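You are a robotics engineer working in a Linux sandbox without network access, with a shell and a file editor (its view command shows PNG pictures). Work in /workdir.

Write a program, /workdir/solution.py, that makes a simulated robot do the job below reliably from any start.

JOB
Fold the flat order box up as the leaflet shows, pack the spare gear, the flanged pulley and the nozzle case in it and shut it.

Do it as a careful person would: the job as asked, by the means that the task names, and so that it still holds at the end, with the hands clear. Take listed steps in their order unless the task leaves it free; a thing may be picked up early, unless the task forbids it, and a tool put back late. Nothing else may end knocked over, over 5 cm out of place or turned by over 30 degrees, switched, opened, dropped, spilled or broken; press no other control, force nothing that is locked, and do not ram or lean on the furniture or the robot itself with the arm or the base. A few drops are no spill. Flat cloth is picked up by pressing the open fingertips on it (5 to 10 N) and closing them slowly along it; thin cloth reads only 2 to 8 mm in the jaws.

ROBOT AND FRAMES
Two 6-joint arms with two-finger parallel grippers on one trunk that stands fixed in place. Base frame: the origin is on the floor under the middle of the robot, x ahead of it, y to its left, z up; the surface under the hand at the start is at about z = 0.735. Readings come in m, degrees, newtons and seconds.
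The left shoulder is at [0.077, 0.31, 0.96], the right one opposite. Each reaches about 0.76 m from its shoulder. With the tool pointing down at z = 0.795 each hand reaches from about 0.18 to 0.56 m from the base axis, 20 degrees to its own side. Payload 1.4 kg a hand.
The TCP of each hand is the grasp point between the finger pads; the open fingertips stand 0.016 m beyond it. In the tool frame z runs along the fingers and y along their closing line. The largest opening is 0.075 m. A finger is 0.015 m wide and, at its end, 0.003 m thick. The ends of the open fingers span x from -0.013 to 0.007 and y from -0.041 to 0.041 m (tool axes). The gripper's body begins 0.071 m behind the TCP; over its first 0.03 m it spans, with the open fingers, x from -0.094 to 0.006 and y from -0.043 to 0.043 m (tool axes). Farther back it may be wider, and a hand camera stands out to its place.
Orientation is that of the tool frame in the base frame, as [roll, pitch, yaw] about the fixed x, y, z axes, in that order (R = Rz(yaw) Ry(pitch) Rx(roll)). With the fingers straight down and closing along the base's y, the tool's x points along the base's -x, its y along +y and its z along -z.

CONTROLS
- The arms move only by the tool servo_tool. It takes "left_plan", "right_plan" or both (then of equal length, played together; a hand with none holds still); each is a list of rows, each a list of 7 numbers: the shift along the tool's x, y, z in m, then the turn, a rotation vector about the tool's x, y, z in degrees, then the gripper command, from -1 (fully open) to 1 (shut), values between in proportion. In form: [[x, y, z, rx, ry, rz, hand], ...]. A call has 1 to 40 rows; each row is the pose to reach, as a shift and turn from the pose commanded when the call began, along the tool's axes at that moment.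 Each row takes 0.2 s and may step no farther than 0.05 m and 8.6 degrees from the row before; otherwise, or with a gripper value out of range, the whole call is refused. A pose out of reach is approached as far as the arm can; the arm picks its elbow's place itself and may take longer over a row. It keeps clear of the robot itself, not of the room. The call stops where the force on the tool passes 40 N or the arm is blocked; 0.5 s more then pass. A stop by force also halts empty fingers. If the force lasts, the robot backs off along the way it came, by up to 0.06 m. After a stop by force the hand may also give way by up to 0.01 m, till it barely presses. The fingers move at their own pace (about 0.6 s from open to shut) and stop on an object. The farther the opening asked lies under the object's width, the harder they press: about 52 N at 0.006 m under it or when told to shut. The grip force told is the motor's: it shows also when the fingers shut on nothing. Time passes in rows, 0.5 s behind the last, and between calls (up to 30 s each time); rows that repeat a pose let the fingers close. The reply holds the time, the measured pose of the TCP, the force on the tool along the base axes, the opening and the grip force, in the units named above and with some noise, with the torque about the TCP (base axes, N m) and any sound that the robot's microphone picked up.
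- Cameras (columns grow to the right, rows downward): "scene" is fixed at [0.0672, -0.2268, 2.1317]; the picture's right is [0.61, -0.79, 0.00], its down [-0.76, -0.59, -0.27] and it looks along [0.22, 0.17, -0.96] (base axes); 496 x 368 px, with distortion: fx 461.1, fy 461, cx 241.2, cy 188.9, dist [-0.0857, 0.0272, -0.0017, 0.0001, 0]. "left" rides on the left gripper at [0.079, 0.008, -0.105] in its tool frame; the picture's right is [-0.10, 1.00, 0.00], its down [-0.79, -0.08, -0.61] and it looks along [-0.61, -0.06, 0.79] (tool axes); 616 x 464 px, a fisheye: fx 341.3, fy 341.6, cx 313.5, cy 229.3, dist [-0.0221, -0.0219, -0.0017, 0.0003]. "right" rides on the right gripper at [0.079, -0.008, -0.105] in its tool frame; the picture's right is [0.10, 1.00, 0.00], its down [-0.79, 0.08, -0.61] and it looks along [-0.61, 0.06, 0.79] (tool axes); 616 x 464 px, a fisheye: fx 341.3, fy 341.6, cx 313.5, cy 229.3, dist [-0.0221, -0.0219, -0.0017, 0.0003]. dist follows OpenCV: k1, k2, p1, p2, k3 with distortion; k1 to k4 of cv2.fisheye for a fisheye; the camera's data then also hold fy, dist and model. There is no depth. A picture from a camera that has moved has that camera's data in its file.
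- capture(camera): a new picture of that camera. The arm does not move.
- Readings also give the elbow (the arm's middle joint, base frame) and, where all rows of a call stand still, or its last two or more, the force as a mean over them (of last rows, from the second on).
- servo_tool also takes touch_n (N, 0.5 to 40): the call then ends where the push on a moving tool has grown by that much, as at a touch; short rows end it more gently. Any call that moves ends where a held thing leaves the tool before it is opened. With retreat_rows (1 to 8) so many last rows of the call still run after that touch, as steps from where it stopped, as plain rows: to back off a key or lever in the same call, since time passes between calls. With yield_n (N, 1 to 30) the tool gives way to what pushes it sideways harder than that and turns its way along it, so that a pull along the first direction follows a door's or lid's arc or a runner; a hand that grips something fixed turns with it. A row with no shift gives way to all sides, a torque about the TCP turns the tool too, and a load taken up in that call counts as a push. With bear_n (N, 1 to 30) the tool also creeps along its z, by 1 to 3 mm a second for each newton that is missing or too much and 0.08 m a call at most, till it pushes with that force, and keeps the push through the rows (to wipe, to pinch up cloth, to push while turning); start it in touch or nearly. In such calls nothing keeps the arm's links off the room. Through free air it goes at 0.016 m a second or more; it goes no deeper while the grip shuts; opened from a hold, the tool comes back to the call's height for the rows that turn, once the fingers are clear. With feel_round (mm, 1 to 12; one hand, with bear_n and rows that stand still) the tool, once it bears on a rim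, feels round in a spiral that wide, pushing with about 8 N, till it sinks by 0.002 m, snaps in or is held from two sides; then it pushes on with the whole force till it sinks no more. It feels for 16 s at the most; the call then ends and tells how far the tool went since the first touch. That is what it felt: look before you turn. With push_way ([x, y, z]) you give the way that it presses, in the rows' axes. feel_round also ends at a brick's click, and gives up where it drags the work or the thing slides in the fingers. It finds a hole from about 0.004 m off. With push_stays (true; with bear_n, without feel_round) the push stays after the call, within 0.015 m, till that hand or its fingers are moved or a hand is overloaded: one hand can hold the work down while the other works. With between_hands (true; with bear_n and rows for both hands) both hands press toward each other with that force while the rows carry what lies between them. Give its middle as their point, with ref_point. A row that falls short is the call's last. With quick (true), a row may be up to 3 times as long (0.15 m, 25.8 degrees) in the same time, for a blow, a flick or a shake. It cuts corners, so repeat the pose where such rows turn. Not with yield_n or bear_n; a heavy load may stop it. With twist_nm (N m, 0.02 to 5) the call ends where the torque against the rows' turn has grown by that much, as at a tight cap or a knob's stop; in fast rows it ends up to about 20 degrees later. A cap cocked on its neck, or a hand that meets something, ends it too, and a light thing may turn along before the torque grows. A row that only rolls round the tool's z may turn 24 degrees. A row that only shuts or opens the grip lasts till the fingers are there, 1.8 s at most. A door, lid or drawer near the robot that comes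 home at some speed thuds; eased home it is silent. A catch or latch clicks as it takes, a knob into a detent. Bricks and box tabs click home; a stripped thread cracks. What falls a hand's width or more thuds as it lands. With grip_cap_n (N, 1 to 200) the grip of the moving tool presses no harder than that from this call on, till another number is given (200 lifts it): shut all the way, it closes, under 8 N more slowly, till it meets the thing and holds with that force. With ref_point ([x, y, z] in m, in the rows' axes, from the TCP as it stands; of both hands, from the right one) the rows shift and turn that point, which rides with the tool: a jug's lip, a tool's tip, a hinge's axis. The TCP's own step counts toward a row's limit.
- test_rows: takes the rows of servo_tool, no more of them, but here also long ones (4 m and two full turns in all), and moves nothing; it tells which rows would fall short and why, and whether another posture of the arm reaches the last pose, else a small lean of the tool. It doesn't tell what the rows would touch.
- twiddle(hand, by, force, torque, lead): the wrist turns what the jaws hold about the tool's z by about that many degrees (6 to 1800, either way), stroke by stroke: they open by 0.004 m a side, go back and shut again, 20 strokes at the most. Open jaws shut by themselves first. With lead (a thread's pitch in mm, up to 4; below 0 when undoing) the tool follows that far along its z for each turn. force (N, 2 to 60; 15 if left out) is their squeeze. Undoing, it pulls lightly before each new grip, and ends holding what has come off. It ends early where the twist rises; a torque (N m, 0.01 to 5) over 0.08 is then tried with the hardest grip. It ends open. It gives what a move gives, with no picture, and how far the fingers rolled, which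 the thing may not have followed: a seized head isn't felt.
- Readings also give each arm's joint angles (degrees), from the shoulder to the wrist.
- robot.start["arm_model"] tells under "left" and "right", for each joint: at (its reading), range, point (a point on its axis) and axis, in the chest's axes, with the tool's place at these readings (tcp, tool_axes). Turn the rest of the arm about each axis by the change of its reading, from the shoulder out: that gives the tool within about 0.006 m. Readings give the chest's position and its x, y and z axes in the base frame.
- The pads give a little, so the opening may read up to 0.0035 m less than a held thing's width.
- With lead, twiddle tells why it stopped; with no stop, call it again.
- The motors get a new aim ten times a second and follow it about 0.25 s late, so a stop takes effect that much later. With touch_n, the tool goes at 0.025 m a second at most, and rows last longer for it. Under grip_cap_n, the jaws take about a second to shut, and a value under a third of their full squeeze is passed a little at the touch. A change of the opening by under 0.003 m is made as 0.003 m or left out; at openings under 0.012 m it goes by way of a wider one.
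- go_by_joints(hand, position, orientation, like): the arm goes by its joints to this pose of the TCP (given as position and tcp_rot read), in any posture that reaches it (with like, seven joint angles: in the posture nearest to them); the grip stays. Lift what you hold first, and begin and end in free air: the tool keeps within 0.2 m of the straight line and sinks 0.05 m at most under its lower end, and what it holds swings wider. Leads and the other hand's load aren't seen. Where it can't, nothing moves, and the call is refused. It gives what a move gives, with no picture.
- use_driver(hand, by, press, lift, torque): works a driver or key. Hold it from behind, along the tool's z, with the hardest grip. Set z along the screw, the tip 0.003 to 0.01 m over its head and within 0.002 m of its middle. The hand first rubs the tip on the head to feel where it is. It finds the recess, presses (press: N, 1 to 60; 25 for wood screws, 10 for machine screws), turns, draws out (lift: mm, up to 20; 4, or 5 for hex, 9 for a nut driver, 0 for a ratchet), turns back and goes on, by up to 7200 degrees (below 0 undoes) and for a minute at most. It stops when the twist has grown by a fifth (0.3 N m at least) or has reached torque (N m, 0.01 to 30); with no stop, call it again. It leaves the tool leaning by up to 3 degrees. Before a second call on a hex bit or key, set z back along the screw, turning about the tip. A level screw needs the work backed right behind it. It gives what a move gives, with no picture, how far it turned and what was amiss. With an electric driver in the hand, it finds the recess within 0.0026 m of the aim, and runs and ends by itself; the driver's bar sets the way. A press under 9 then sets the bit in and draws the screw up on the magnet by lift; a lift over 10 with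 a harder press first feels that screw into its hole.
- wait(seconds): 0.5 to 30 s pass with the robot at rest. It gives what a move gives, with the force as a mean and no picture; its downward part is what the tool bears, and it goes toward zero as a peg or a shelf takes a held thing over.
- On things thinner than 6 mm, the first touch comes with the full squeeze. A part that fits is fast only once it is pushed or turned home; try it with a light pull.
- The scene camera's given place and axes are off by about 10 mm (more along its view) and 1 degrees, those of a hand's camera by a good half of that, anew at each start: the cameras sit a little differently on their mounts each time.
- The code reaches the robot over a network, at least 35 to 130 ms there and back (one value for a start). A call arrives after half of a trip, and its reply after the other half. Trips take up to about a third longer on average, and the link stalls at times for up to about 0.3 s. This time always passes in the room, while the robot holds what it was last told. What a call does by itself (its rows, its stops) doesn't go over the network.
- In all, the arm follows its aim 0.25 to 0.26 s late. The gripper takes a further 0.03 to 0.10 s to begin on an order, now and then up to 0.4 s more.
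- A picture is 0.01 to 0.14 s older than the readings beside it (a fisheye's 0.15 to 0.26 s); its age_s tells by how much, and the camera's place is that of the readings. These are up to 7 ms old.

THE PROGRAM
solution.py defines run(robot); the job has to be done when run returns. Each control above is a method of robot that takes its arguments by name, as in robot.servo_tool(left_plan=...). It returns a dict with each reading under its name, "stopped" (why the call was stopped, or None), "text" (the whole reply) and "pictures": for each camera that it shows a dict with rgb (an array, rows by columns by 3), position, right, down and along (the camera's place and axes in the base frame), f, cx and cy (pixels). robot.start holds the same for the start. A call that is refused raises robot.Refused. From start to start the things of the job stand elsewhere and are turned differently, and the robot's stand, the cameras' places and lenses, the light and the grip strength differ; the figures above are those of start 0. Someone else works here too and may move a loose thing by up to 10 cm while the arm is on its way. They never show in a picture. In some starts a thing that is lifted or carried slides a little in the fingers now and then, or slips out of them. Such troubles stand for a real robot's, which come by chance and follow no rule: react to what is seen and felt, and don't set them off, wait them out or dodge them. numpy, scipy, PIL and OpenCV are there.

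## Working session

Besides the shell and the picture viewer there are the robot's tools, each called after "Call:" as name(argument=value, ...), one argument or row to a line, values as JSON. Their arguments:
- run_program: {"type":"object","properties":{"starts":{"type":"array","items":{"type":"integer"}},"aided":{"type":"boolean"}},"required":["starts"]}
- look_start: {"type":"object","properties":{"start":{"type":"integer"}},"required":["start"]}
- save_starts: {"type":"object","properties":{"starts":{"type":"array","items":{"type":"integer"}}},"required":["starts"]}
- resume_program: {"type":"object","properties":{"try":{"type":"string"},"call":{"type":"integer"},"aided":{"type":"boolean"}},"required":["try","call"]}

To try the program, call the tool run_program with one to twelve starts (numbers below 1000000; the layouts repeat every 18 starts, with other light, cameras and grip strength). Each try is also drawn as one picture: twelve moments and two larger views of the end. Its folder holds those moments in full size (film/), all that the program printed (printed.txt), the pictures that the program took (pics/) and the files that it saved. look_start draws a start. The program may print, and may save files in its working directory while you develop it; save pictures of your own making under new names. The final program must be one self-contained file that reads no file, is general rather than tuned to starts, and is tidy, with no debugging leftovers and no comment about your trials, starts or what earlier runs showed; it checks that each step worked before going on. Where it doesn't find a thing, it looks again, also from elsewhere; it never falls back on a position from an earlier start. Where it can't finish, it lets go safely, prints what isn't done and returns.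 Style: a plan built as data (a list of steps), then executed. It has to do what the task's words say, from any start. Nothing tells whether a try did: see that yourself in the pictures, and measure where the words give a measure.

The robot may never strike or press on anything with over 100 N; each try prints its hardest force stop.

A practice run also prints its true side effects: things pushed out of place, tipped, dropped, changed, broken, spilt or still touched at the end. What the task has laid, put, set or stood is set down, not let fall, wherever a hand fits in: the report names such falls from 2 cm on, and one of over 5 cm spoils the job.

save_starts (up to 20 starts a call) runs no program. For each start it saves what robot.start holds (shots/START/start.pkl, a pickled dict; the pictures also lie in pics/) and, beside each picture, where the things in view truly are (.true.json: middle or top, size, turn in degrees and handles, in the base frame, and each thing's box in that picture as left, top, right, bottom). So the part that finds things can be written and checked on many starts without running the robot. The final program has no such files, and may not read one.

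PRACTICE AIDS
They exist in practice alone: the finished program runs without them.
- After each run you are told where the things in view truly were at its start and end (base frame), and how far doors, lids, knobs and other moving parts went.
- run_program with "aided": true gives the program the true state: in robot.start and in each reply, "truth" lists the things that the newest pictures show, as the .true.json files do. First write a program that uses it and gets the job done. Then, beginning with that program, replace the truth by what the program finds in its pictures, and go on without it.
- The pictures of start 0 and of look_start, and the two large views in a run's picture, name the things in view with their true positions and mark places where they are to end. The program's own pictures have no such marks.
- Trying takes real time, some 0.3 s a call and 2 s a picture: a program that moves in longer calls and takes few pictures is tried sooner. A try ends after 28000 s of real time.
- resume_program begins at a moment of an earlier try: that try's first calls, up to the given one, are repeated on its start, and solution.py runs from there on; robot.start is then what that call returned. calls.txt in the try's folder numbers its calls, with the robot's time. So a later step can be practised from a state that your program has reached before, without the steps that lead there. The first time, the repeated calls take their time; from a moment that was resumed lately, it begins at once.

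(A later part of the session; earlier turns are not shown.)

```bash
cd /workdir; cat dev/p9.py; for f in m.sh r.sh l.sh l2.sh dry.py tools.py env.py; do echo "--- $f"; cat dev/$f; done
```

```text
def prog(G,L,R):
    G.wait(0.5); G.expect(G.box); L.command,L.sent=read_pose(G.reply,"left"),L.q; turn_tray(G,L,(405,-105,170)); G.snap('scene'); fold_flap(G,R); G.mark('l')
    G.travel(R,np.array([0.3,-0.42,0.98]),attitude(-30),0.05,height=0.98); G.move(L,Way(width=0.04,force=[0,0,0],rows=3)); G.move(L,Way(L.tip-L.rot[:,2]*0.07)); G.snap('left')
    pack(G,L,'spare gear',(42,27),0.043); pack(G,L,'flanged pulley',(-42,27),0.044); pack(G,L,'nozzle case',(0,-27),0.06); G.mark('m'); shut(G,L,R); G.snap('left'); G.snap('right')
--- m.sh
cd /workdir/dev; cat a_geom.py b_ctrl.py c_dev.py cal_3.py e_ops.py "$@" > ../solution.py
--- r.sh
# r.sh RUN MARK files... : build solution.py resuming from a checkpoint
cd /workdir/dev; run=$1; mk=$2; shift; shift; sh m.sh "$@"
python3 - <<P
import glob,pickle
f=glob.glob('/workdir/runs/%03d_*/ck_$mk.pkl'%int('$run'))[0]; b=open(f,'rb').read()
open('/workdir/solution.py','a').write('\nRESUME=%r\n'%b); print(f.split('/')[-2],'call',pickle.loads(b)[3])
P
--- l.sh
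cd /workdir/runs; d=$(ls -d ${1:-*}* | tail -1); echo $d; cat $d/log.txt
--- l2.sh
sh /workdir/dev/l.sh $1 | sed -E 's/ (rs|ls|rfe|lfe|fw|wt|iw)=(88|89|90|91)//g'
--- dry.py
import sys,pickle,json,os,numpy as np
os.makedirs('/tmp/dry',exist_ok=True); os.chdir('/tmp/dry')
N={}; exec(open('/workdir/solution.py').read(),N)
from scipy.spatial.transform import Rotation
S=int(sys.argv[1]) if len(sys.argv)>1 else 3
T={}; exec(open('/workdir/dev/tools.py').read(),T)
class Fake:
    class Refused(Exception): pass
    def __init__(s):
        s.start=pickle.load(open('/workdir/shots/%d/start.pkl'%S,'rb')); s.start['truth']=s.truth=json.load(open('/workdir/shots/%d/pics/000_right.true.json'%S))['things']
        s.r=dict(s.start); s.r['text']='time'; s.arm={h:N['Arm'](s.start,h) for h in N['HANDS']}; s.n=0; s.bad=0
        if N['RESUME']:
            st=pickle.loads(N['RESUME'])[0]; s.r.pop('truth'); s.start=s.r
            for h in st: p,R=st[h][0]['command']; s.r[h+'_position']=p; s.r[h+'_tcp_rot']=Rotation.from_matrix(R).as_euler('xyz',degrees=True); s.r[h+'_joint angles']=np.insert(st[h][0]['sent'],2,0)
    def servo_tool(s,**k):
        s.r=dict(s.r); s.n+=1; near=99
        for h in N['HANDS']:
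            pl=k.get(h+'_plan')
            if not pl: continue
            p,R=N['read_pose'](s.r,h); q=np.array(s.r[h+'_joint angles'])[N['JOINTS']]
            for row in pl:
                o='left' if h=='right' else 'right'; ap=T['apart'](*sum(([q,0.04] if x==h else [np.array(s.r[o+'_joint angles'])[N['JOINTS']],s.r[o+'_gripper_width']] for x in('left','right')),[])); near=min(near,ap)
                row=np.array(row); p2=p+R@row[:3]; R2=R@N['from_vector'](row[3:6]); q,m=s.arm[h].solve(p2,R2,q)
                if m>1e-3 or (q<s.arm[h].low).any() or (q>s.arm[h].high).any(): s.bad+=1; s.bad<4 and print('command out of reach',h,p2*1e3,q)
            s.r[h+'_position']=p2; s.r[h+'_tcp_rot']=Rotation.from_matrix(R2).as_euler('xyz',degrees=True); s.r[h+'_joint angles']=np.insert(q,2,0); s.r[h+'_gripper_width']=(1-row[6])/2*0.075
        if near<24: print('call',s.n,'apart %d'%near)
        return s.r
    def capture(s,camera): return dict(s.r,pictures=s.start['pictures'])
    def wait(s,seconds): return s.r
def drag(G,R,target,**k): G.T['flat order box']['centre'][:2]=target[:2]; G.T['flat order box']['yaw']=target[2] if len(target)>2 else 180
N['drag']=drag; N['DRY']=True
r=Fake(); N['run'](r); print('dry run: calls',r.n)
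print(''.join(l for l in open('log.txt') if 'TROUBLE' in l or l.startswith('#')),end='')
--- tools.py
# offline design helpers
exec(open('/workdir/dev/env.py').read())
from scipy.spatial import ConvexHull
S3=start(3); ARMS={h:Arm(S3,h) for h in HANDS}
for h in HANDS: ARMS[h].errors=np.array(CAL[h])*0+ERROR_MEAN
def parts(w):
    out={}
    for s in (1,-1):
        out['f%+d'%s]=np.array([(x,s*(w*500+y),-t) for t,x0,x1,th in ((0,-7,5,2.5),(28,-28,7,7),(63,-54,9,20),(79,-60,10,23)) for x in (x0,x1) for y in (0,th)])*MM
    out['body']=np.array([(x,y,-t) for x in (-94,10) for y in (-45,45) for t in (80,120)])*MM
    out['cam']=np.array([(x,y,-t) for x,t in ((10,125),(10,145),(66,108),(96,130),(84,150)) for y in (-24,24)])*MM
    out['wrist']=np.array([(-44+34*np.cos(a),34*np.sin(a),-t) for a in np.arange(8)*np.pi/4 for t in (120,215)])*MM
    return out
_H={}
def hulls(w):
    k=round(w,3)
    if k not in _H: _H[k]={n:(p,ConvexHull(p)) for n,p in parts(k).items()}
    return _H[k]
def panel_pts(name,step=5):
    o=np.array(PANELS[name][3],float); P=[]
    for a,b in zip(o,np.roll(o,-1,0)): P+=list(a+(b-a)*np.linspace(0,1,int(np.linalg.norm(b-a)/2.5)+2)[:,None])
    P+=[(x,y) for x in np.arange(o[:,0].min(),o[:,0].max(),step) for y in np.arange(o[:,1].min(),o[:,1].max(),step) if cv2.pointPolygonTest(o.astype(np.float32),(x,y),False)>0]
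    P=np.array(P); return np.r_[np.c_[P,np.zeros(len(P))],np.c_[P,np.full(len(P),3.)]]
PP={n:panel_pts(n) for n in PANELS}
def clear(b,tip,rot,w,lim=12):
    """mm clearances under lim: {(part,panel):d}"""
    out={}
    for n,(p,h) in hulls(w).items():
        W=p@rot.T+tip; m=W[:,0]>0.27
        if m.any() and (W[m,2].min()-TABLE)/MM<lim: out[n,'table']=(W[m,2].min()-TABLE)/MM
    if b is not None:
      for name in PANELS:
        L=(b.at(PP[name],name)-tip)@rot
        for n,(p,h) in hulls(w).items():
            m=((L>p.min(0)-lim*MM)&(L<p.max(0)+lim*MM)).all(1)
            if m.any():
                d=(L[m]@h.equations[:,:3].T+h.equations[:,3]).max(1).min()/MM
                if d<lim: out[n,name]=d
    return out
def low(tip,rot,w):
    P=parts(w); W=np.concatenate([P['body'],P['cam'],P['wrist'],P['f+1'][8:],P['f-1'][8:]])@rot.T+tip; m=W[:,0]>0.27
    return (W[m,2].min()-TABLE)/MM if m.any() else 99
def ik(h,tip,rot,q=None):
    A=ARMS[h]; W=tip+rot@[-0.044,0,-0.182]-A.points[0]; az=heading(W); Rz=turn(Z,-az); z=Rz@rot[:,2]
    pitch=np.degrees(np.arctan2(z[0],-z[2])); sg=1 if h=='right' else -1; q5=90+np.degrees(np.arcsin(z[1]))*SG5*sg
    r=np.hypot(*W[:2]); p4=np.array([r-0.074*np.sin(np.radians(pitch))-0.02,W[2]-0.041+0.074*np.cos(np.radians(pitch))]); d=np.linalg.norm(p4)
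    if d>L1+L2-0.003 or d<0.08: return None
    a1=np.degrees(np.arctan2(p4[1],p4[0])+np.arccos((L1**2+d*d-L2**2)/(2*L1*d))); el=180-np.degrees(np.arccos((L1**2+L2**2-d*d)/(2*L1*L2)))
    q=np.array([sg*az+O[0],-a1+O[1],el+O[2],(a1-el)-pitch+O[3],q5,0.]); R=A.chain(q)[1].T@rot; q[5]=np.degrees(np.arctan2(R[1,0],R[0,0]))*np.sign(A.axes[5]@A.rot[:,2]); return q
_A=ARMS['right']; _p=_A.points; L1=np.linalg.norm(_p[2]-_p[1]); L2=np.linalg.norm(_p[3]-_p[2]); O=np.zeros(4); SG5=1
_t=_A.tcp+_A.rot@TIP; O=(_A.home-ik('right',_t,_A.rot))[:4]
_q=_A.home+[0,0,0,0,20,0]; _c=_A.chain(_q); SG5=1 if abs(ik('right',_c[0]+_c[1]@TIP,_c[1])[4]-_q[4])<2 else -1
def margin(h,tip,rot):
    q=ik(h,tip,rot)
    if q is None: return -99
    A=ARMS[h]; m=min((q-A.low).min(),(A.high-q).min(),q[2]-30)
    W=tip+rot@[-0.044,0,-0.182]
    return min(m,(W[0]-0.2)/MM/3) if W[2]<0.95 else m
def spheres(h,q,w):
    tcp,rot,p,ax=ARMS[h].chain(q); tip=tcp+rot@TIP; W=tip+rot@[-0.044,0,-0.182]; S=[]
    for a,b,r,n in ((p[1],p[2],.04,6),(p[2],p[3],.04,7),(p[3],W,.038,3),(W,W+(p[4]-W)*1.4,.036,3),(W,tip+rot@[-.044,0,-.11],.036,3)):
        S+=[np.r_[a+(b-a)*t,r] for t in np.linspace(0,1,n)]
    T=[(x,y,-100,24) for x in(-74,-42,-10) for y in(-26,0,26)]+[(78,0,-128,26),(40,0,-130,20)]+[(x,s*(w*500+y),z,r) for s in(1,-1) for x,y,z,r in((-1,1,-5,7),(-8,3,-25,14),(-12,8,-55,18),(-36,8,-62,18))]
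    return np.array(S+[np.r_[tip+rot@(np.array(t[:3])*MM),t[3]*MM] for t in T])
def apart(ql,wl,qr,wr):
    a,b=spheres('left',ql,wl),spheres('right',qr,wr); return (np.linalg.norm(a[:,None,:3]-b[None,:,:3],axis=2)-a[:,None,3]-b[None,:,3]).min()/MM
def mkbox(x,y,yaw,**a): return Box(np.r_[x,y,yaw,[a.get(n.replace(' ','_'),0) for n in CREASES]])
def draw(b,tools,view=(200,30),size=420,span=0.42,centre=None):
    az,el=view; al=np.array([np.cos(np.radians(az))*np.cos(np.radians(el)),np.sin(np.radians(az))*np.cos(np.radians(el)),-np.sin(np.radians(el))]); rt=unit(np.cross(al,Z)); dn=np.cross(al,rt)
    c=b.origin+Z*0.05 if centre is None else centre; zb=np.full((size,size),9.); im=np.full((size,size,3),255,np.uint8); yy,xx=np.mgrid[:size,:size]
    def poly(P,col):
        uv=np.c_[(P-c)@rt,(P-c)@dn]*size/span+size/2; d=(P-c)@al; m=np.zeros((size,size),np.uint8); cv2.fillPoly(m,[np.round(uv).astype(np.int32)],1)
        k=np.linalg.lstsq(np.c_[uv,np.ones(len(uv))],d,rcond=None)[0]; z=np.clip(k[0]*xx+k[1]*yy+k[2],d.min(),d.max()); m=(m>0)&(z<zb); zb[m]=z[m]
        n=unit(np.cross(P[1]-P[0],P[2]-P[0])+1e-12); im[m]=np.array(col)*(0.55+0.45*abs(n@unit(np.array([.3,.5,.8]))))
    poly(np.array([[.285,-.7,TABLE-.001],[.9,-.7,TABLE-.001],[.9,.5,TABLE-.001],[.285,.5,TABLE-.001]]),(235,240,245))
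    for i,(n,p) in enumerate(PANELS.items()): poly(b.at(np.c_[p[3],np.full(len(p[3]),1.5)],n),(70+25*(i%3),150+15*(i%2),205))
    for (tip,rot,w),col in zip(tools,((200,120,120),(120,200,120),(150,150,150))):
        for n,(p,h) in hulls(w).items():
            for s in h.simplices: poly(p[s]@rot.T+tip,col)
    return im

def flap(b,p,s):
    par,(px,py),(dx,dy),o=PANELS[p]; h=np.array([dy,-dx,0.]); H=np.array([px,py,1.5])+s*h
    return b.at(H,par),b.way(np.array([dx,dy,0.]),par),b.way(Z,par),b.way(h,par)
def pinch(b,p,s,a,r,lean,flip):
    H,d,n,h=flap(b,p,s); R=turn(h,a); d,n=R@d,R@n; z=turn(n,lean)@-d; y=n*flip
    return H+d*r*MM,np.array([np.cross(y,z),y,z]).T
def rock(b,p,s,phi,lean,flip):
    H,d,n,h=flap(b,p,s); R=turn(h,phi); e,u=R@d,R@n; z=turn(e,lean)@-u; y=e*flip
    return H-d*.022+e*.035,np.array([np.cross(y,z),y,z]).T
exec(open('/workdir/dev/e_ops.py').read())
def why(h,k):
    A=ARMS[h]; tip,rot=(k['tip'],k['rot']) if isinstance(k,dict) else k; q=A.posture(tip,rot)
    if q is None: return 'far'
    c=np.vstack([tip+BULK[:,:3]@rot.T,A.chain(q)[2][3]]); a,_,u=c.T-np.r_[BULK[:,3],0.04]
    return 'q %s trunk %d table %d'%(I(q),np.maximum(a-TRUNK_FRONT,u-TRUNK_TOP).min()/MM,(u.min()-TABLE)/MM)
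--- env.py
import pickle,glob
for f in ('a_geom.py','b_ctrl.py','c_dev.py','cal_3.py'): exec(open('/workdir/dev/'+f).read())
def start(s): return pickle.load(open('/workdir/shots/%d/start.pkl'%s,'rb'))
def rlog(n): return pickle.load(open(glob.glob('/workdir/runs/%03d_*'%n)[0]+'/log.pkl','rb'))
```

```bash
cd /workdir; sed -n 176,216p dev/e_ops.py; for f in p1 p2 p3 p4 p5 p6 p7 p8 p10; do echo "--- $f"; head -c 900 dev/$f.py; done
```

```text
def fetch(G,R,p,end,spots=(-50,0,50),top=80,others=None):
    b=G.box; e=moved(b,*end); a=b.angle[p]; top=max(a,top)
    m,(s,l,f,el)=choose(R,product(spots,(-30,-15,0,15,30),(1,-1),(a+10,a+22)),lambda s,l,f,el:list(entry(b,p,s,l,f,el,26)[:2])+[dict(pinch_pose(e,p,s,top,26,l,f),others=others)],lambda s,l,f,el:abs(l)*0.1+(el-a)*0.2+abs(s)*0.02,20)
    G.say('#fetch',m,s,l,f,el); r=grasp(G,R,p,s,l,f,el,26); G.tag='carry'; P=lambda t,a,F=1:Way(**pinch_pose(moved(b,*end,t),p,s,a,r,l,f),force=[0,0,-F],spin=4)
    G.move(R,*[P(t,el+(top-el)*t) for t in np.linspace(0,1,6)],P(1,top,0),settle=2); G.expect(e.bent({p:43}))
def let_go(G,R): G.move(R,Way(width=0.06,rows=4),Way(R.tip+Z*0.04)); G.wait(0.5)
def press_home(G,R,p,r=42,N=24,drop=6.5):
    b=G.box; a0=b.angle[p]; G.show=('right side','left side','right front ear','left front ear'); s,tau,lean,flip=0,0,0,1
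    P=lambda a,r=r,**k:push_pose(b,p,s,a,r,0,lean,flip,0.14*np.clip((a-a0)/(15+a0*0.6),0,1),**k)
    k=P(a0,39,off=8); G.tag='_'; G.travel(R,k['tip'],k['rot'],0,settle=1)
    G.tag='_over'; G.move(R,*[Way(**P(a),pace=0.008) for a in (95,110,125,138)],Way(**P(142,press=7),rows=2)); report(G,R); t0=R.pose()[0]; n=turn(crease(b,p)[3],145)@Z
    for i in range(14):
        G.tag='_press'; G.move(R,Way(**P(150,press=N-3),rows=3)); d=(R.pose()[0]-t0)@n/MM; G.say('   drop %.1f'%d); report(G,R)
        if d>drop: break
    G.move(R,*[Way(**dict(P(a),force=[0,0,0]),pace=0.012) for a in(138,120,100,80)],Way(P(75)['tip']+Z*0.04)); report(G,R); G.expect(b.bent({p:88}))
def roll_path(f0,t0,r=38):
    P=[]
    for f,t in ((f0-3,t0-8),(f0+11,t0+10),(62,70),(72,82),(82,90)):
        a=f+t; i=strip(f,t,r)-[1.25*(1+np.sin(np.radians(a))),0]; top=np.array([0,1.5])+51*U(180-f-3)
        mt=0.14*np.clip((t-t0)/45,0,1); mf=0.19*max(0,f-f0)/55
        F=np.linalg.solve([[cr(p,e) for e in np.eye(2)] for p in (i-top,i)],[mt,mf]); P.append((i,0,48,F))
    for phi,Fz in((5,5),(15,8),(30,9),(45,7),(60,5),(75,3),(84,1)):
        i=np.array([7,49.5])+r*U(-phi)+1.5*U(90-phi); P.append((i,0,i[0]+1.5,(2,-Fz)))
    return P
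def roll(G,L,r=38,gain=0.5,lean=20):
    b=G.box; path=roll_path(b.angle['front'],b.angle['top']+b.angle['inner'],r); P=poses(b,path,lean); G.tag='_'; G.show=SHOW+('left front ear',); k=P[0]
    G.move(L,Way(k['tip']+Z*0.04,k['rot'],k['width']),Way(**k),settle=1); bias=np.zeros(3)
    for i,k in enumerate(P[1:]):
        G.tag='_roll%d'%i; G.move(L,Way(**dict(k,tip=k['tip']+bias),pace=0.006)); e=k['tip']-L.pose()[0]; G.say('   want',I(path[i+1][0]),'g%d'%path[i+1][2],'err',I(b.rot.T@e*1e3)); report(G,L)
        bias=np.clip(bias+gain*e,-0.01,0.01)*([1,1,1] if i<3 else [0,0,1])
    G.mark('h0'); G.tag='squeeze'
    for cap in(25,14,9,6): G.move(L,Way(width=0,force=[0,0,-2],rows=5),grip_cap_n=cap); G.say('grip',G.reply['left_grasp_force'])
    G.mark('h1'); G.move(L,Way(width=0.03,force=[0,0,0],rows=3),grip_cap_n=200); G.move(L,Way(L.tip+Z*0.08)); G.wait(1)
def seat(G,L,x=0,N=20):
    b=G.box; m,(be,ti,ro)=choose(L,product((0,180),(0,10,20),(-90,90)),lambda *o:[hold_pose(b,'floor',(x,-72),*o)],lambda be,ti,ro:ti*0.3,20); G.say('#seat',m,be,ti,ro)
    k=hold_pose(b,'floor',(x,-72),be,ti,ro); t=k['tip']+Z*0.049; G.tag='_'; G.travel(L,t+Z*0.01,k['rot'],0,settle=2); G.tag='seat'; G.move(L,Way(t,pace=0.004),Way(force=[0,0,-8]))
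    G.move(L,Way(force=[0,0,-15],rows=3)); G.move(L,Way(force=[0,0,-N-5],rows=3)); G.move(L,Way(force=[0,0,0]),Way(t+Z*0.03))
def wall_pose(b,tilt=0,x=0,lean=20,N=0):
    k=fork_pose(b,(8.5,22),0,10,x,lean,-1); T=turn(b.way(X),tilt); o=b.at([0,-78,0])
    return dict(tip=o+T@(k['tip']-o),rot=T@k['rot'],force=-N*Z)
--- p1
def pose(r,h): return np.array(r[h+'_position']), Rot.from_euler('xyz',r[h+'_tcp_rot'],degrees=True)
def run(robot):
    st={'r':robot.start}
    def go(h,p,R,g=-1):
        p0,R0=pose(st['r'],h)
        d=R0.inv().apply(np.array(p)-p0); w=(R0.inv()*R).as_rotvec(degrees=True)
        n=int(max(np.linalg.norm(d)/0.03,np.linalg.norm(w)/7,1))+1
        rows=[list(d*k/n)+list(w*k/n)+[g] for k in list(range(1,n+1))+[n]]
        r=robot.servo_tool(**{h+'_plan':rows}); st['r']=r
        print('goal',p,R.as_euler('xyz',degrees=True).round(1),r[h+'_position'],r[h+'_tcp_rot'],[l for l in r['text'].split('\n') if 'reach' in l])
        return r
    D=Rot.from_euler('xyz',[180,0,180],degrees=True)
    def tilt(a,az=0): return Rot.from_euler('z',az,degrees=True)*Rot.from_euler('y',-a,degrees=True)*D
    for p,a,az in [([0.55,-0.18,1.02],45,0),([0.66,-0.08,0.98],50,0),([0.66,-0.20,0.98],50,0),([0.66,---- p2
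def run(robot):
    G=Rig(robot); W=G.W
    b=G.T['flat order box']
    R=ori(0,0,0); t=R[:,2]*0.016
    p=W(0,0.06,0.003)
    G.go('right',p-t+[0,0,0.05],R,1)
    G.go('right',p-t+[0,0,-0.005],v=0.01,tag='press')
    for k in range(12):
        d=np.array([0.374,-0.2,0])-W(0,0,0); d[2]=0
        if np.linalg.norm(d)<0.004: break
        G.go('right',G.cmd['right'][0]+d*min(1,0.04/np.linalg.norm(d))+[0,0,-0.0005],v=0.01,tag='drag')
    G.go('right',G.meas('right')[0]+[0,0,0.05],v=0.01,tag='drag')
    G.snap('scene')
    G.go('right',[0.26,-0.35,0.9],ori(0,0,0))
    p=W(-0.02,-0.065,0.003); R=ori(azim('left',p),30,0); t=R[:,2]*0.016
    G.play({'left':G.line('left',[([0.42,0.1,0.95],R,1),(p-t+[0,0,0.05],R,1)])})
    G.go('left',p-t+[0,0,-0.03],tag='hold',v=0.01)
    G.snap('left')
    b=G.T['flat order box']
    R=ori(b['yaw']-180,22,90); w=0.07
    s=np.sign(-R[0,1]); t=R[:,2]*0.016+s*R[--- p3
def run(robot):
    G=Rig(robot); W=G.W; rng=np.random.default_rng(1)
    def campose(h,p,R): return p+R@[0.079,0,-0.105],R@[-0.61,0,0.79],R@[-0.79,0,-0.61]
    def pick(h):
        while True:
            if h=='right': p=np.array([rng.uniform(0.3,0.6),rng.uniform(-0.4,-0.05),rng.uniform(0.79,0.98)]); tl=rng.uniform(-15,40)
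            else: p=np.array([rng.uniform(0.3,0.58),rng.uniform(-0.2,0.05),rng.uniform(0.80,0.98)]); tl=rng.uniform(10,50)
            R=Rz(azim(h,p))@Rx(rng.uniform(-30,30))@ori(0,tl,rng.uniform(-100,100))
            q,e=G.arm[h].ik(p,R,[20,30,100,30,90,0])
            if e>1e-4 or G.arm[h].margin(q)<8 or q[2]<25: continue
            c,a,d=campose(h,p,R); v=a-0.35*d
            if v[2]>-0.3 or c[2]<0.84: continue
            x=c+v*(0.735-c[2])/v[2]
            if np.linalg.norm((x-W(0,0.04,0))[:2])<0.09: return p,R,q
    def goj(h,q,g):
        a=G.arm[h]; q0,_=a.--- p4
def prog(G,L,R):
    b=G.box; G.tag='R'
    rot=attitude(b.yaw-180,10,90); s=np.sign(rot[:,1]@b.way(X)); w=0.07
    off=lambda rot,w: -s*rot[:,1]*w/2
    G.move(R,Way(b.at([150,40,60])+off(rot,w),rot,w),settle=3)
    G.tag='L'; p=b.at([-25,-55,7]); rl=attitude(bearing(L,p),33)
    G.move(L,Way([0.42,0.1,0.92],rl),Way(p+Z*0.04,rl,0.06),Way(p+Z*0.008,pace=0.008),settle=3)
    G.move(L,Way(p,pace=0.003),Way(force=[0,0,-5]))
    G.move(L,Way(force=[0,0,-9]))
    G.tag='R'; b=G.box
    G.move(R,Way(b.at([146,40,8])+off(rot,w),pace=0.01),settle=3)
    G.move(R,Way(b.at([146,40,0])+off(rot,w),pace=0.003),Way(force=[0,0,-1]))
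    G.snap('right')
    G.move(R,Way(b.at([139.4,40,0])+off(rot,w),pace=0.003))
    for F in (2,4): G.both([Way(force=b.way([F/2,0,-9]))],[Way(force=b.way([-F,0,-1]))])
    for a in (0,5,10,15,20,30,45,60,75,90):
        bb=b.bent({'right side':a}); G.tag='up%d'%a
        G--- p5
def prog(G,L,R):
    b=G.box; G.tag='R'; y=10; a=19
    def pose(phi,w,F,xa=91.5-a):
        rot=attitude(b.yaw-180,-phi,90); e=rot[:,1]*np.sign(rot[:,1]@b.way(X))
        return dict(tip=b.at([xa,y,3])+e*w/2,rot=rot,force=[0,0,-F],moment=np.cross(-e*w/2,[0,0,-F]))
    for N,top in ((6,12),(10,25)):
        b=G.box; G.tag='down'
        k=pose(-3,0.074,0)
        G.move(R,Way(k['tip']+Z*0.05,k['rot'],0.074),Way(k['tip']+Z*0.008,pace=0.008),settle=2)
        G.move(R,Way(**k,pace=0.003),Way(force=[0,0,-4]))
        G.move(R,Way(**pose(-3,0.074,14)))
        G.tag='shut'
        G.move(R,Way(width=0),Way(**pose(-3,0.067,14),rows=8),grip_cap_n=N)
        G.snap('right')
        for phi in [0,3,6,9,12,16,20,25]:
            if phi>top: break
            G.tag='phi%d'%phi; w=(a*np.cos(np.radians(phi))+np.sqrt(48**2-(a*np.sin(np.radians(phi)))**2))*MM
            G.move(R,Way(**pose(phi,w,14),--- p6
def prog(G,L,R):
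    drag(G,R,[0.395,-0.17])
    b=G.box; G.tag='_R'; y=0
    rot=attitude(b.yaw-180,26,-90); s=np.sign(rot[:,1]@b.way(X)); w=0.075
    off=-s*rot[:,1]*w/2
    G.move(R,Way(b.at([150,y,60])+off,rot,w))
    G.tag='_L'; p=b.at([-50,-35,7]); rl=attitude(bearing(L,p),26)
    G.move(L,Way([0.42,0.1,0.92],rl),Way(p+Z*0.04,rl,0.06),Way(p+Z*0.008,pace=0.008))
    G.move(L,Way(p,pace=0.003),Way(force=[0,0,-10]))
    G.tag='R'; b=G.box
    def at(a,gap=0):
        bb=b.bent({'right side':a})
        return (bb.at([139.4,y,0],'right side')+rot[:,2]*0.028 if a<=60 else bb.at([120,y,0],'right side'))+off+b.way(X)*gap
    G.move(R,Way(at(0,0.004)-rot[:,2]*0.04,pace=0.01),Way(at(0,0.004),pace=0.01))
    now=0
    for top in (30,60,90,120,145):
        for a in list(range(now+15,top,15))+[top]:
            G.tag='up%d'%a; bb=b.bent({'right side':a})
            G.move(R,Way(at(a),force=b--- p7
def prog(G,L,R):
    drag(G,R,[0.395,-0.18])
    b=G.box; G.tag='_R'; y=5
    rot=attitude(b.yaw-180,26,-90); s=np.sign(rot[:,1]@b.way(X)); w=0.075
    off=-s*rot[:,1]*w/2
    G.move(R,Way(b.at([150,y,60])+off,rot,w))
    G.tag='_L'; p=b.at([-50,-35,7]); rl=attitude(bearing(L,p),27)
    G.move(L,Way([0.42,0.1,0.92],rl),Way(p+Z*0.04,rl,0.06),Way(p+Z*0.008,pace=0.008))
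    G.move(L,Way(p,pace=0.003),Way(force=[0,0,-10]))
    G.tag='R'; b=G.box
    def at(a,gap=0): return b.bent({'right side':a}).at([139.4,y,0],'right side')+rot[:,2]*(0.028-0.008*min(a,60)/60)+off+b.way(X)*gap
    G.move(R,Way(at(0,0.004)-rot[:,2]*0.04,pace=0.01),Way(at(0,0.004),pace=0.01))
    G.move(R,*[Way(at(a),force=b.bent({'right side':a}).way([-1.5*(a<40),0,2.5],'right side'),pace=0.004) for a in (0,15,30,45,60,70)])
    G.move(R,Way(force=[0,0,0]),Way(at(30,0.012)),Way(b.at([125,y,70]),attitude(b.yaw-180,15,-90),wid--- p8
def prog(G,L,R):
    G.tag='_'
    G.move(L,Way(force=[0,0,0]),Way(L.tip+Z*0.08),Way([0.35,0.2,0.92]))
    G.move(R,Way(R.tip+Z*0.03))
    drag(G,R,[0.49,-0.19],on=(70,0))
    def grasp(b,a,r=23):
        rot=attitude(b.yaw-180,90-a,-90); return dict(tip=b.bent({'right side':a}).at([91.5+r,0,1.5],'right side'),rot=rot)
    for top,x in ((90,0.47),(110,0.43),(125,0.41),(140,0.39)):
        b=G.box; a0=min(b.angle['right side']+20,85); k=grasp(b,a0); G.tag='_'; w=0.034 if a0<50 else 0.04; bk=b.way(X)*0.035 if a0<50 else -k['rot'][:,2]*0.04
        G.move(R,Way(k['tip']+Z*0.05+bk,k['rot'],w),Way(k['tip']+bk+Z*0.003,pace=0.008),settle=2); G.move(R,Way(k['tip']+Z*0.002,pace=0.006))
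        G.tag='pinch'; G.move(R,Way(width=0,rows=4),Way(rows=3))
        b2=Box(np.r_[x*1e3,-190,180,b.state[3:]]); G.tag='turn%d'%top
        G.move(R,Way(**grasp(b2,80),pace=0.01),*[Way(**grasp(b2,a),force=[0,0,---- p10
def rows_for(H,poses):
    p,A=H.command; return [np.r_[A.T@(t-R@TIP-p),to_vector(A.T@R),g].tolist() for t,R,g in poses]
def prog(G,L,R):
    rng=np.random.default_rng(1); out=[]
    for H in(L,R): H.arm.errors=ERROR_MEAN*0
    n=0
    while n<70:
        t=np.array([0.45,rng.uniform(-0.4,0.05),rng.uniform(0.74,0.86)]); rot=attitude(rng.uniform(-70,70),rng.uniform(10,70),rng.choice([-90,0,90]))
        P=[(t-X*0.012*k,rot,-1) for k in range(26)]; P=[p for p in P if (lambda q:q is not None and (q>R.arm.low+3).all() and (q<R.arm.high-3).all())(R.arm.posture(*p[:2]))]
        if len(P)<15: continue
        n+=1
        try: r=G.robot.test_rows(right_plan=rows_for(R,P)); out.append(('body',P,r['text'] if isinstance(r,dict) else r))
        except G.robot.Refused as e: out.append(('body',P,'REF '+str(e)))
    n=0
    while n<110:
        c=np.array([rng.uniform(0.34,0.44),rng.uniform(-0.15,0.
```

```bash
cd /workdir; sed -i 's/(405,-105,170)/(395,-100,174)/' dev/p9.py; sh dev/r.sh 63 k2 p9.py; python3 dev/dry.py
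```

```text
063_start3 call 273
dry run: calls 57
#flap 8.78626804061317 (0, -55, 1)
#pack 10.5 42.33400102981579 15 354.0
#pack 9.0 49.111671466318384 30 354.0
#pack 10.5 106.0 15 354.0
```

Call:
resume_program(
  try="063_start3",
  call=273,
  aided=true,
)

```text
start 3: the program ran to its end; ended at 741 s after 69 calls; force stops 0; side effects: none; picture: runs/065_start3/film.png
truly, at the start (base frame, m): flat order box middle [0.489, -0.182, 0.736], turned 177.0 degrees; spare gear middle [0.403, 0.12, 0.754], turned -78.0 degrees; flat order box inside top [0.489, -0.184, 0.738], turned 177.0 degrees; flanged pulley middle [0.484, 0.138, 0.754], turned -78.0 degrees; nozzle case middle [0.565, 0.156, 0.754], turned -74.0 degrees; flat order box right side middle [0.373, -0.176, 0.736], turned to 0.0 degrees (shut 90.0, open 0.0); flat order box right front ear middle [0.379, -0.074, 0.736], turned to -0.0 degrees (shut 90.0, open 0.0); flat order box right back ear middle [0.368, -0.276, 0.736], turned to 0.0 degrees (shut 90.0, open 0.0); flat order box front wall middle [0.494, -0.082, 0.736], turned to -0.0 degrees (shut 90.0, open 0.0); flat order box wall top middle [0.496, -0.054, 0.736], turned to -0.0 degrees (shut 90.0, open 0.0); flat order box inner wall middle [0.497, -0.028, 0.736], turned to 0.0 degrees (shut 90.0, open 0.0); flat order box back wall middle [0.483, -0.283, 0.736], turned to -0.0 degrees (shut 90.0, open 0.0); flat order box right lid wing middle [0.373, -0.376, 0.736], turned to 0.0 degrees (shut 90.0, open 0.0); flat order box lid middle [0.478, -0.378, 0.736], turned to 0.0 degrees (shut 90.0, open 0.0); flat order box left side middle [0.604, -0.189, 0.736], turned to 0.0 degrees (shut 90.0, open 0.0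); flat order box left front ear middle [0.61, -0.087, 0.736], turned to -0.0 degrees (shut 90.0, open 0.0)
truly, at the end (base frame, m): flat order box middle [0.399, -0.095, 0.736], turned 174.0 degrees; flat order box back wall middle [0.39, -0.173, 0.761], turned to 87.5 degrees (shut 90.0, open 0.0); flat order box wall top middle [0.407, -0.022, 0.785], turned to 90.5 degrees (shut 90.0, open 0.0); flat order box lid middle [0.398, -0.102, 0.781], turned to 95.1 degrees (shut 90.0, open 0.0); flat order box right back ear middle [0.327, -0.161, 0.761], turned to 89.5 degrees (shut 90.0, open 0.0); flat order box front wall middle [0.408, -0.019, 0.761], turned to 89.4 degrees (shut 90.0, open 0.0); flat order box inner wall middle [0.407, -0.026, 0.761], turned to 88.7 degrees (shut 90.0, open 0.0); flat order box right front ear middle [0.345, -0.015, 0.761], turned to 89.6 degrees (shut 90.0, open 0.0); flat order box right lid wing middle [0.312, -0.091, 0.763], turned to 90.8 degrees (shut 90.0, open 0.0); flat order box right side middle [0.308, -0.085, 0.761], turned to 89.7 degrees (shut 90.0, open 0.0); flat order box left side middle [0.49, -0.106, 0.761], turned to 89.7 degrees (shut 90.0, open 0.0); order board middle [0.479, 0.137, 0.74], turned -78.0 degrees; leaflet middle [0.787, -0.152, 0.868], turned -93.0 degrees
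truly, parts that move: flat order box right side turns from 90 (shut) to 0 (open) degrees: 0 at the start, 0 to 89.7 on the way, 89.7 at the end; flat order box right front ear turns from 90 (shut) to 0 (open) degrees: -0 at the start, -0 to 89.6 on the way, 89.6 at the end; flat order box right back ear turns from 90 (shut) to 0 (open) degrees: 0 at the start, 0 to 89.5 on the way, 89.5 at the end; flat order box front wall turns from 90 (shut) to 0 (open) degrees: -0 at the start, -0 to 89.6 on the way, 89.4 at the end; flat order box wall top turns from 90 (shut) to 0 (open) degrees: -0 at the start, -0 to 91.3 on the way, 90.5 at the end; flat order box inner wall turns from 90 (shut) to 0 (open) degrees: 0 at the start, 0 to 89.3 on the way, 88.7 at the end; flat order box back wall turns from 90 (shut) to 0 (open) degrees: -0 at the start, -0 to 87.6 on the way, 87.5 at the end; flat order box right lid wing turns from 90 (shut) to 0 (open) degrees: 0 at the start, 0 to 93 on the way, 90.8 at the end
```

```bash
cd /workdir; sh dev/l2.sh | cut -c1-200 | grep -v '^carry\|^pick\|^set\|^snap left' | tail -50
```

```text
065_start3
wait rbe=85 bw=31 lbe=84 @441,-127,737 133 t0
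turn l 2,-71,23 e 2,2,-1 F 1.0,-0.0,-2.7 w9 rbe=85 bw=31 lbe=84 @400,-97,736 174 t0
snap scene rbe=85 bw=31 lbe=84
#flap 8.825959211291982 (0, -55, 1)
pinch 0,177,176 e 0,-1,2 F -7,-3,-6 w2 | 31 38 0 93 94 85 84
flap 0,207,124 e -1,-2,-2 F 2,1,2 w2 | 31 32 112 93 94 85 84 @399,-99,736 174 t0
flap 0,142,183 e -1,-2,0 F 2,-1,1 w2 | 31 40 53 93 94 85 84 @399,-99,737 174 t0
flap 49,120,248 e -1,-1,1 F 2,0,2 w50 | 31 40 53 93 94 85 85 @399,-99,736 174 t0
MARK l call 283
#pack 10.5 42.33400102981579 15 354.0
spare gear 41,22,11 -301.0 0
#pack 8.25911550929954 49.111671466318384 30 354.0
flanged pulley -42,18,11 -305.0 0
#pack 10.5 106.0 15 354.0
nozzle case 0,-34,11 1.0 0
MARK m call 320
snap right rbe=85 bw=32 rlw=91 l=38 lbe=84 lf=53
lower 0,90,73 e -2,2,2 F 0,-2,-2 w62 | 67 58 53 91 94 88 88 @399,-96,736 173 t0
lower 0,59,59 e -2,2,2 F 0,-1,-2 w62 | 84 70 53 91 94 89 89 @399,-94,736 173 t0
lower 0,56,53 e -1,2,1 F 0,-1,-4 w62 | 86 76 53 91 94 89 89
MARK n call 329
tuck 2,-70,84 e -1,0,-2 F -1,2,-2 w40 | 86 77 55 91 94 89 89
tuck 2,-64,80 e -1,-2,-2 F -1,4,-2 w40 | 86 77 73 91 94 89 89
tuck 0,-62,78 e 1,1,-5 F -1,7,-3 w40 | 86 78 84 91 94 89 89 @399,-95,736 173 t0
tuck -5,-64,72 e 5,1,-8 F -1,8,-4 w40 | 86 78 86 91 94 89 89 @399,-95,736 174 t0
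tuck -3,-63,58 e 3,-1,-4 F 0,6,-2 w40 | 86 81 98 91 94 89 89
home 0,53,39 e -1,1,4 F 0,-1,-6 w62 | 87 90 89 91 94 89 89
home -1,53,36 e 0,1,0 F 0,-1,-14 w62 | 88 95 85 91 94 90 90
wait rbe=90 bw=88 rlw=91 l=95 lbe=90 lf=85
home 2,82,88 e -2,0,1 F 0,1,2 w62 | 88 95 85 91 94 90 90
snap right rbe=90 bw=88 rlw=91 l=95 lf=85
```

View /workdir/runs/065_start3/film.png

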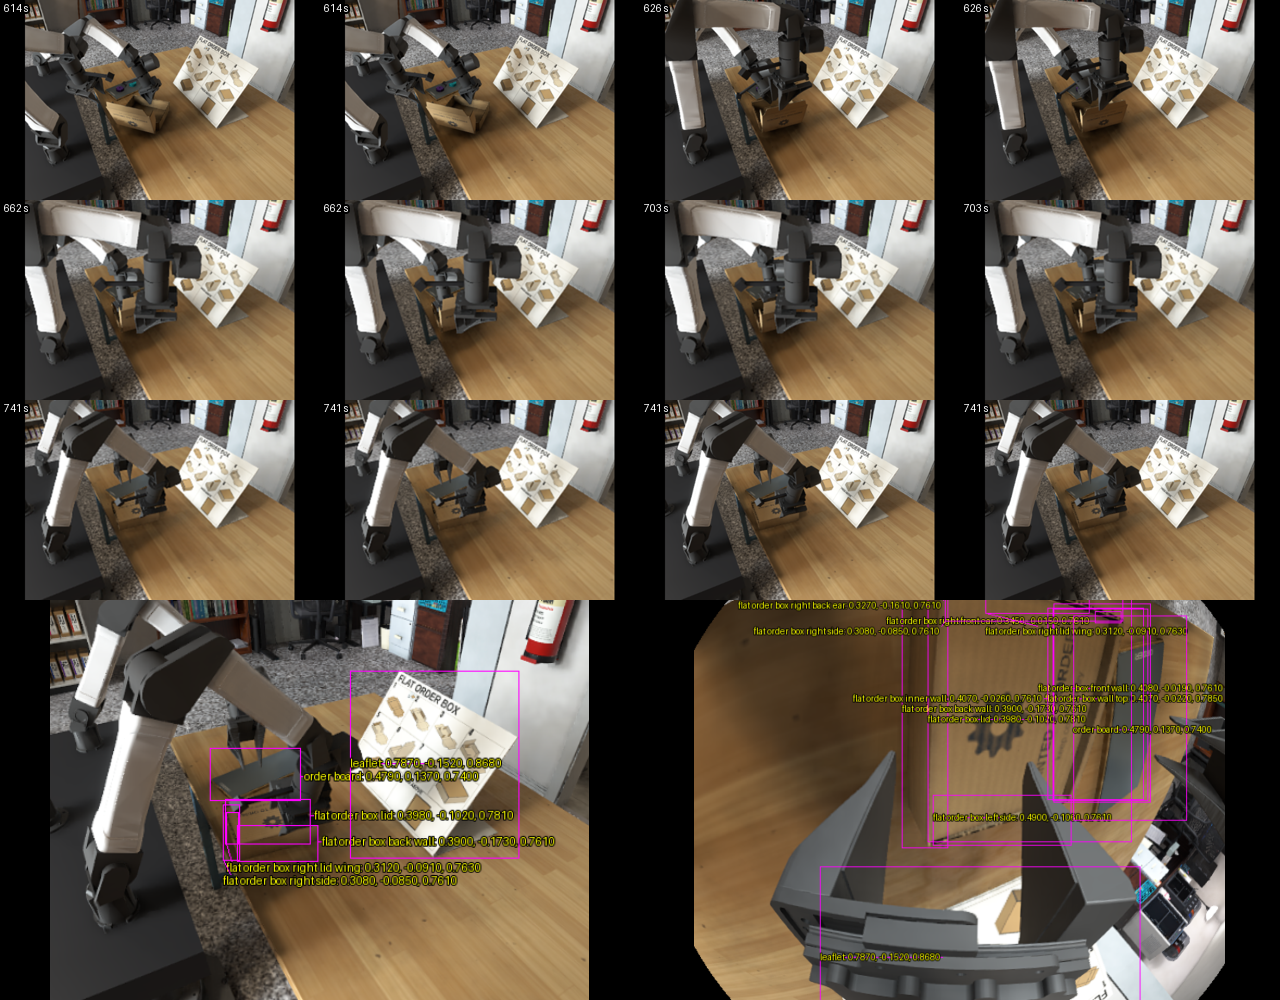

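```bash
cd /workdir; ls runs/065_start3/pics/*.png; cat dev/mont.py; cat dev/crop.py
```

```text
runs/065_start3/pics/340_scene.png
runs/065_start3/pics/351_left.png
runs/065_start3/pics/355_left.png
runs/065_start3/pics/363_left.png
runs/065_start3/pics/367_left.png
runs/065_start3/pics/374_left.png
runs/065_start3/pics/378_left.png
runs/065_start3/pics/386_left.png
runs/065_start3/pics/392_right.png
runs/065_start3/pics/408_left.png
runs/065_start3/pics/409_right.png
import sys,cv2,glob,numpy as np
# usage: mont.py run [cols] [filter...]   montage of the program's pictures
run=glob.glob('/workdir/runs/%03d_*'%int(sys.argv[1]))[0]; cols=int(sys.argv[2]) if len(sys.argv)>2 else 3
f=[x for x in sorted(glob.glob(run+'/pics/*.png')) if '/000_' not in x]
if len(sys.argv)>3:
    a=sys.argv[3]
    if ':' in a: i,j=a.split(':'); f=f[int(i or 0):int(j) if j else None]
    else: f=[x for x in f if any(k in x.split('/')[-1] for k in sys.argv[3:])]
ims=[]
for n in f:
    im=cv2.imread(n)
    if 'scene' not in n: im=im[::-1,::-1]
    im=cv2.resize(im,(616,464)).copy(); cv2.putText(im,n.split('/')[-1][:-4],(5,455),0,0.7,(0,255,255),2); ims.append(im)
while len(ims)%cols: ims.append(ims[0]*0)
m=np.vstack([np.hstack(ims[i:i+cols]) for i in range(0,len(ims),cols)])
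s=min(1,1850/m.shape[1],1400/m.shape[0]); cv2.imwrite('/workdir/m0.png',cv2.resize(m,None,fx=s,fy=s,interpolation=cv2.INTER_AREA))
import sys,cv2,glob,numpy as np
# crop.py run cols i:j x0 y0 x1 y1 scale   (upright coordinates)
a=sys.argv; run=glob.glob('/workdir/runs/%03d_*'%int(a[1]))[0]; cols=int(a[2])
f=[x for x in sorted(glob.glob(run+'/pics/*.png')) if '/000_' not in x]
if ':' in a[3]: i,j=a[3].split(':'); f=f[int(i or 0):int(j) if j else None]
else: f=[f[int(k)] for k in a[3].split(',')]
x0,y0,x1,y1=map(int,a[4:8]) if len(a)>4 else (0,0,616,464); s=float(a[8]) if len(a)>8 else 0.75; ims=[]
for n in f:
    im=cv2.imread(n)
    im=im[::-1,::-1] if 'scene' not in n else cv2.resize(im,(616,464))
    im=cv2.resize(im[y0:y1,x0:x1],None,fx=s,fy=s,interpolation=cv2.INTER_CUBIC if s>1 else cv2.INTER_AREA); im=np.clip(im*(135/im.mean())**0.7,0,255).astype(np.uint8)
    cv2.putText(im,n.split('/')[-1][:-4],(5,im.shape[0]-6),0,0.5,(0,255,255),1); ims.append(im)
while len(ims)%cols: ims.append(ims[0]*0)
cv2.imwrite('/workdir/m0.png',np.vstack([np.hstack(ims[i:i+cols]) for i in range(0,len(ims),cols)]))
```

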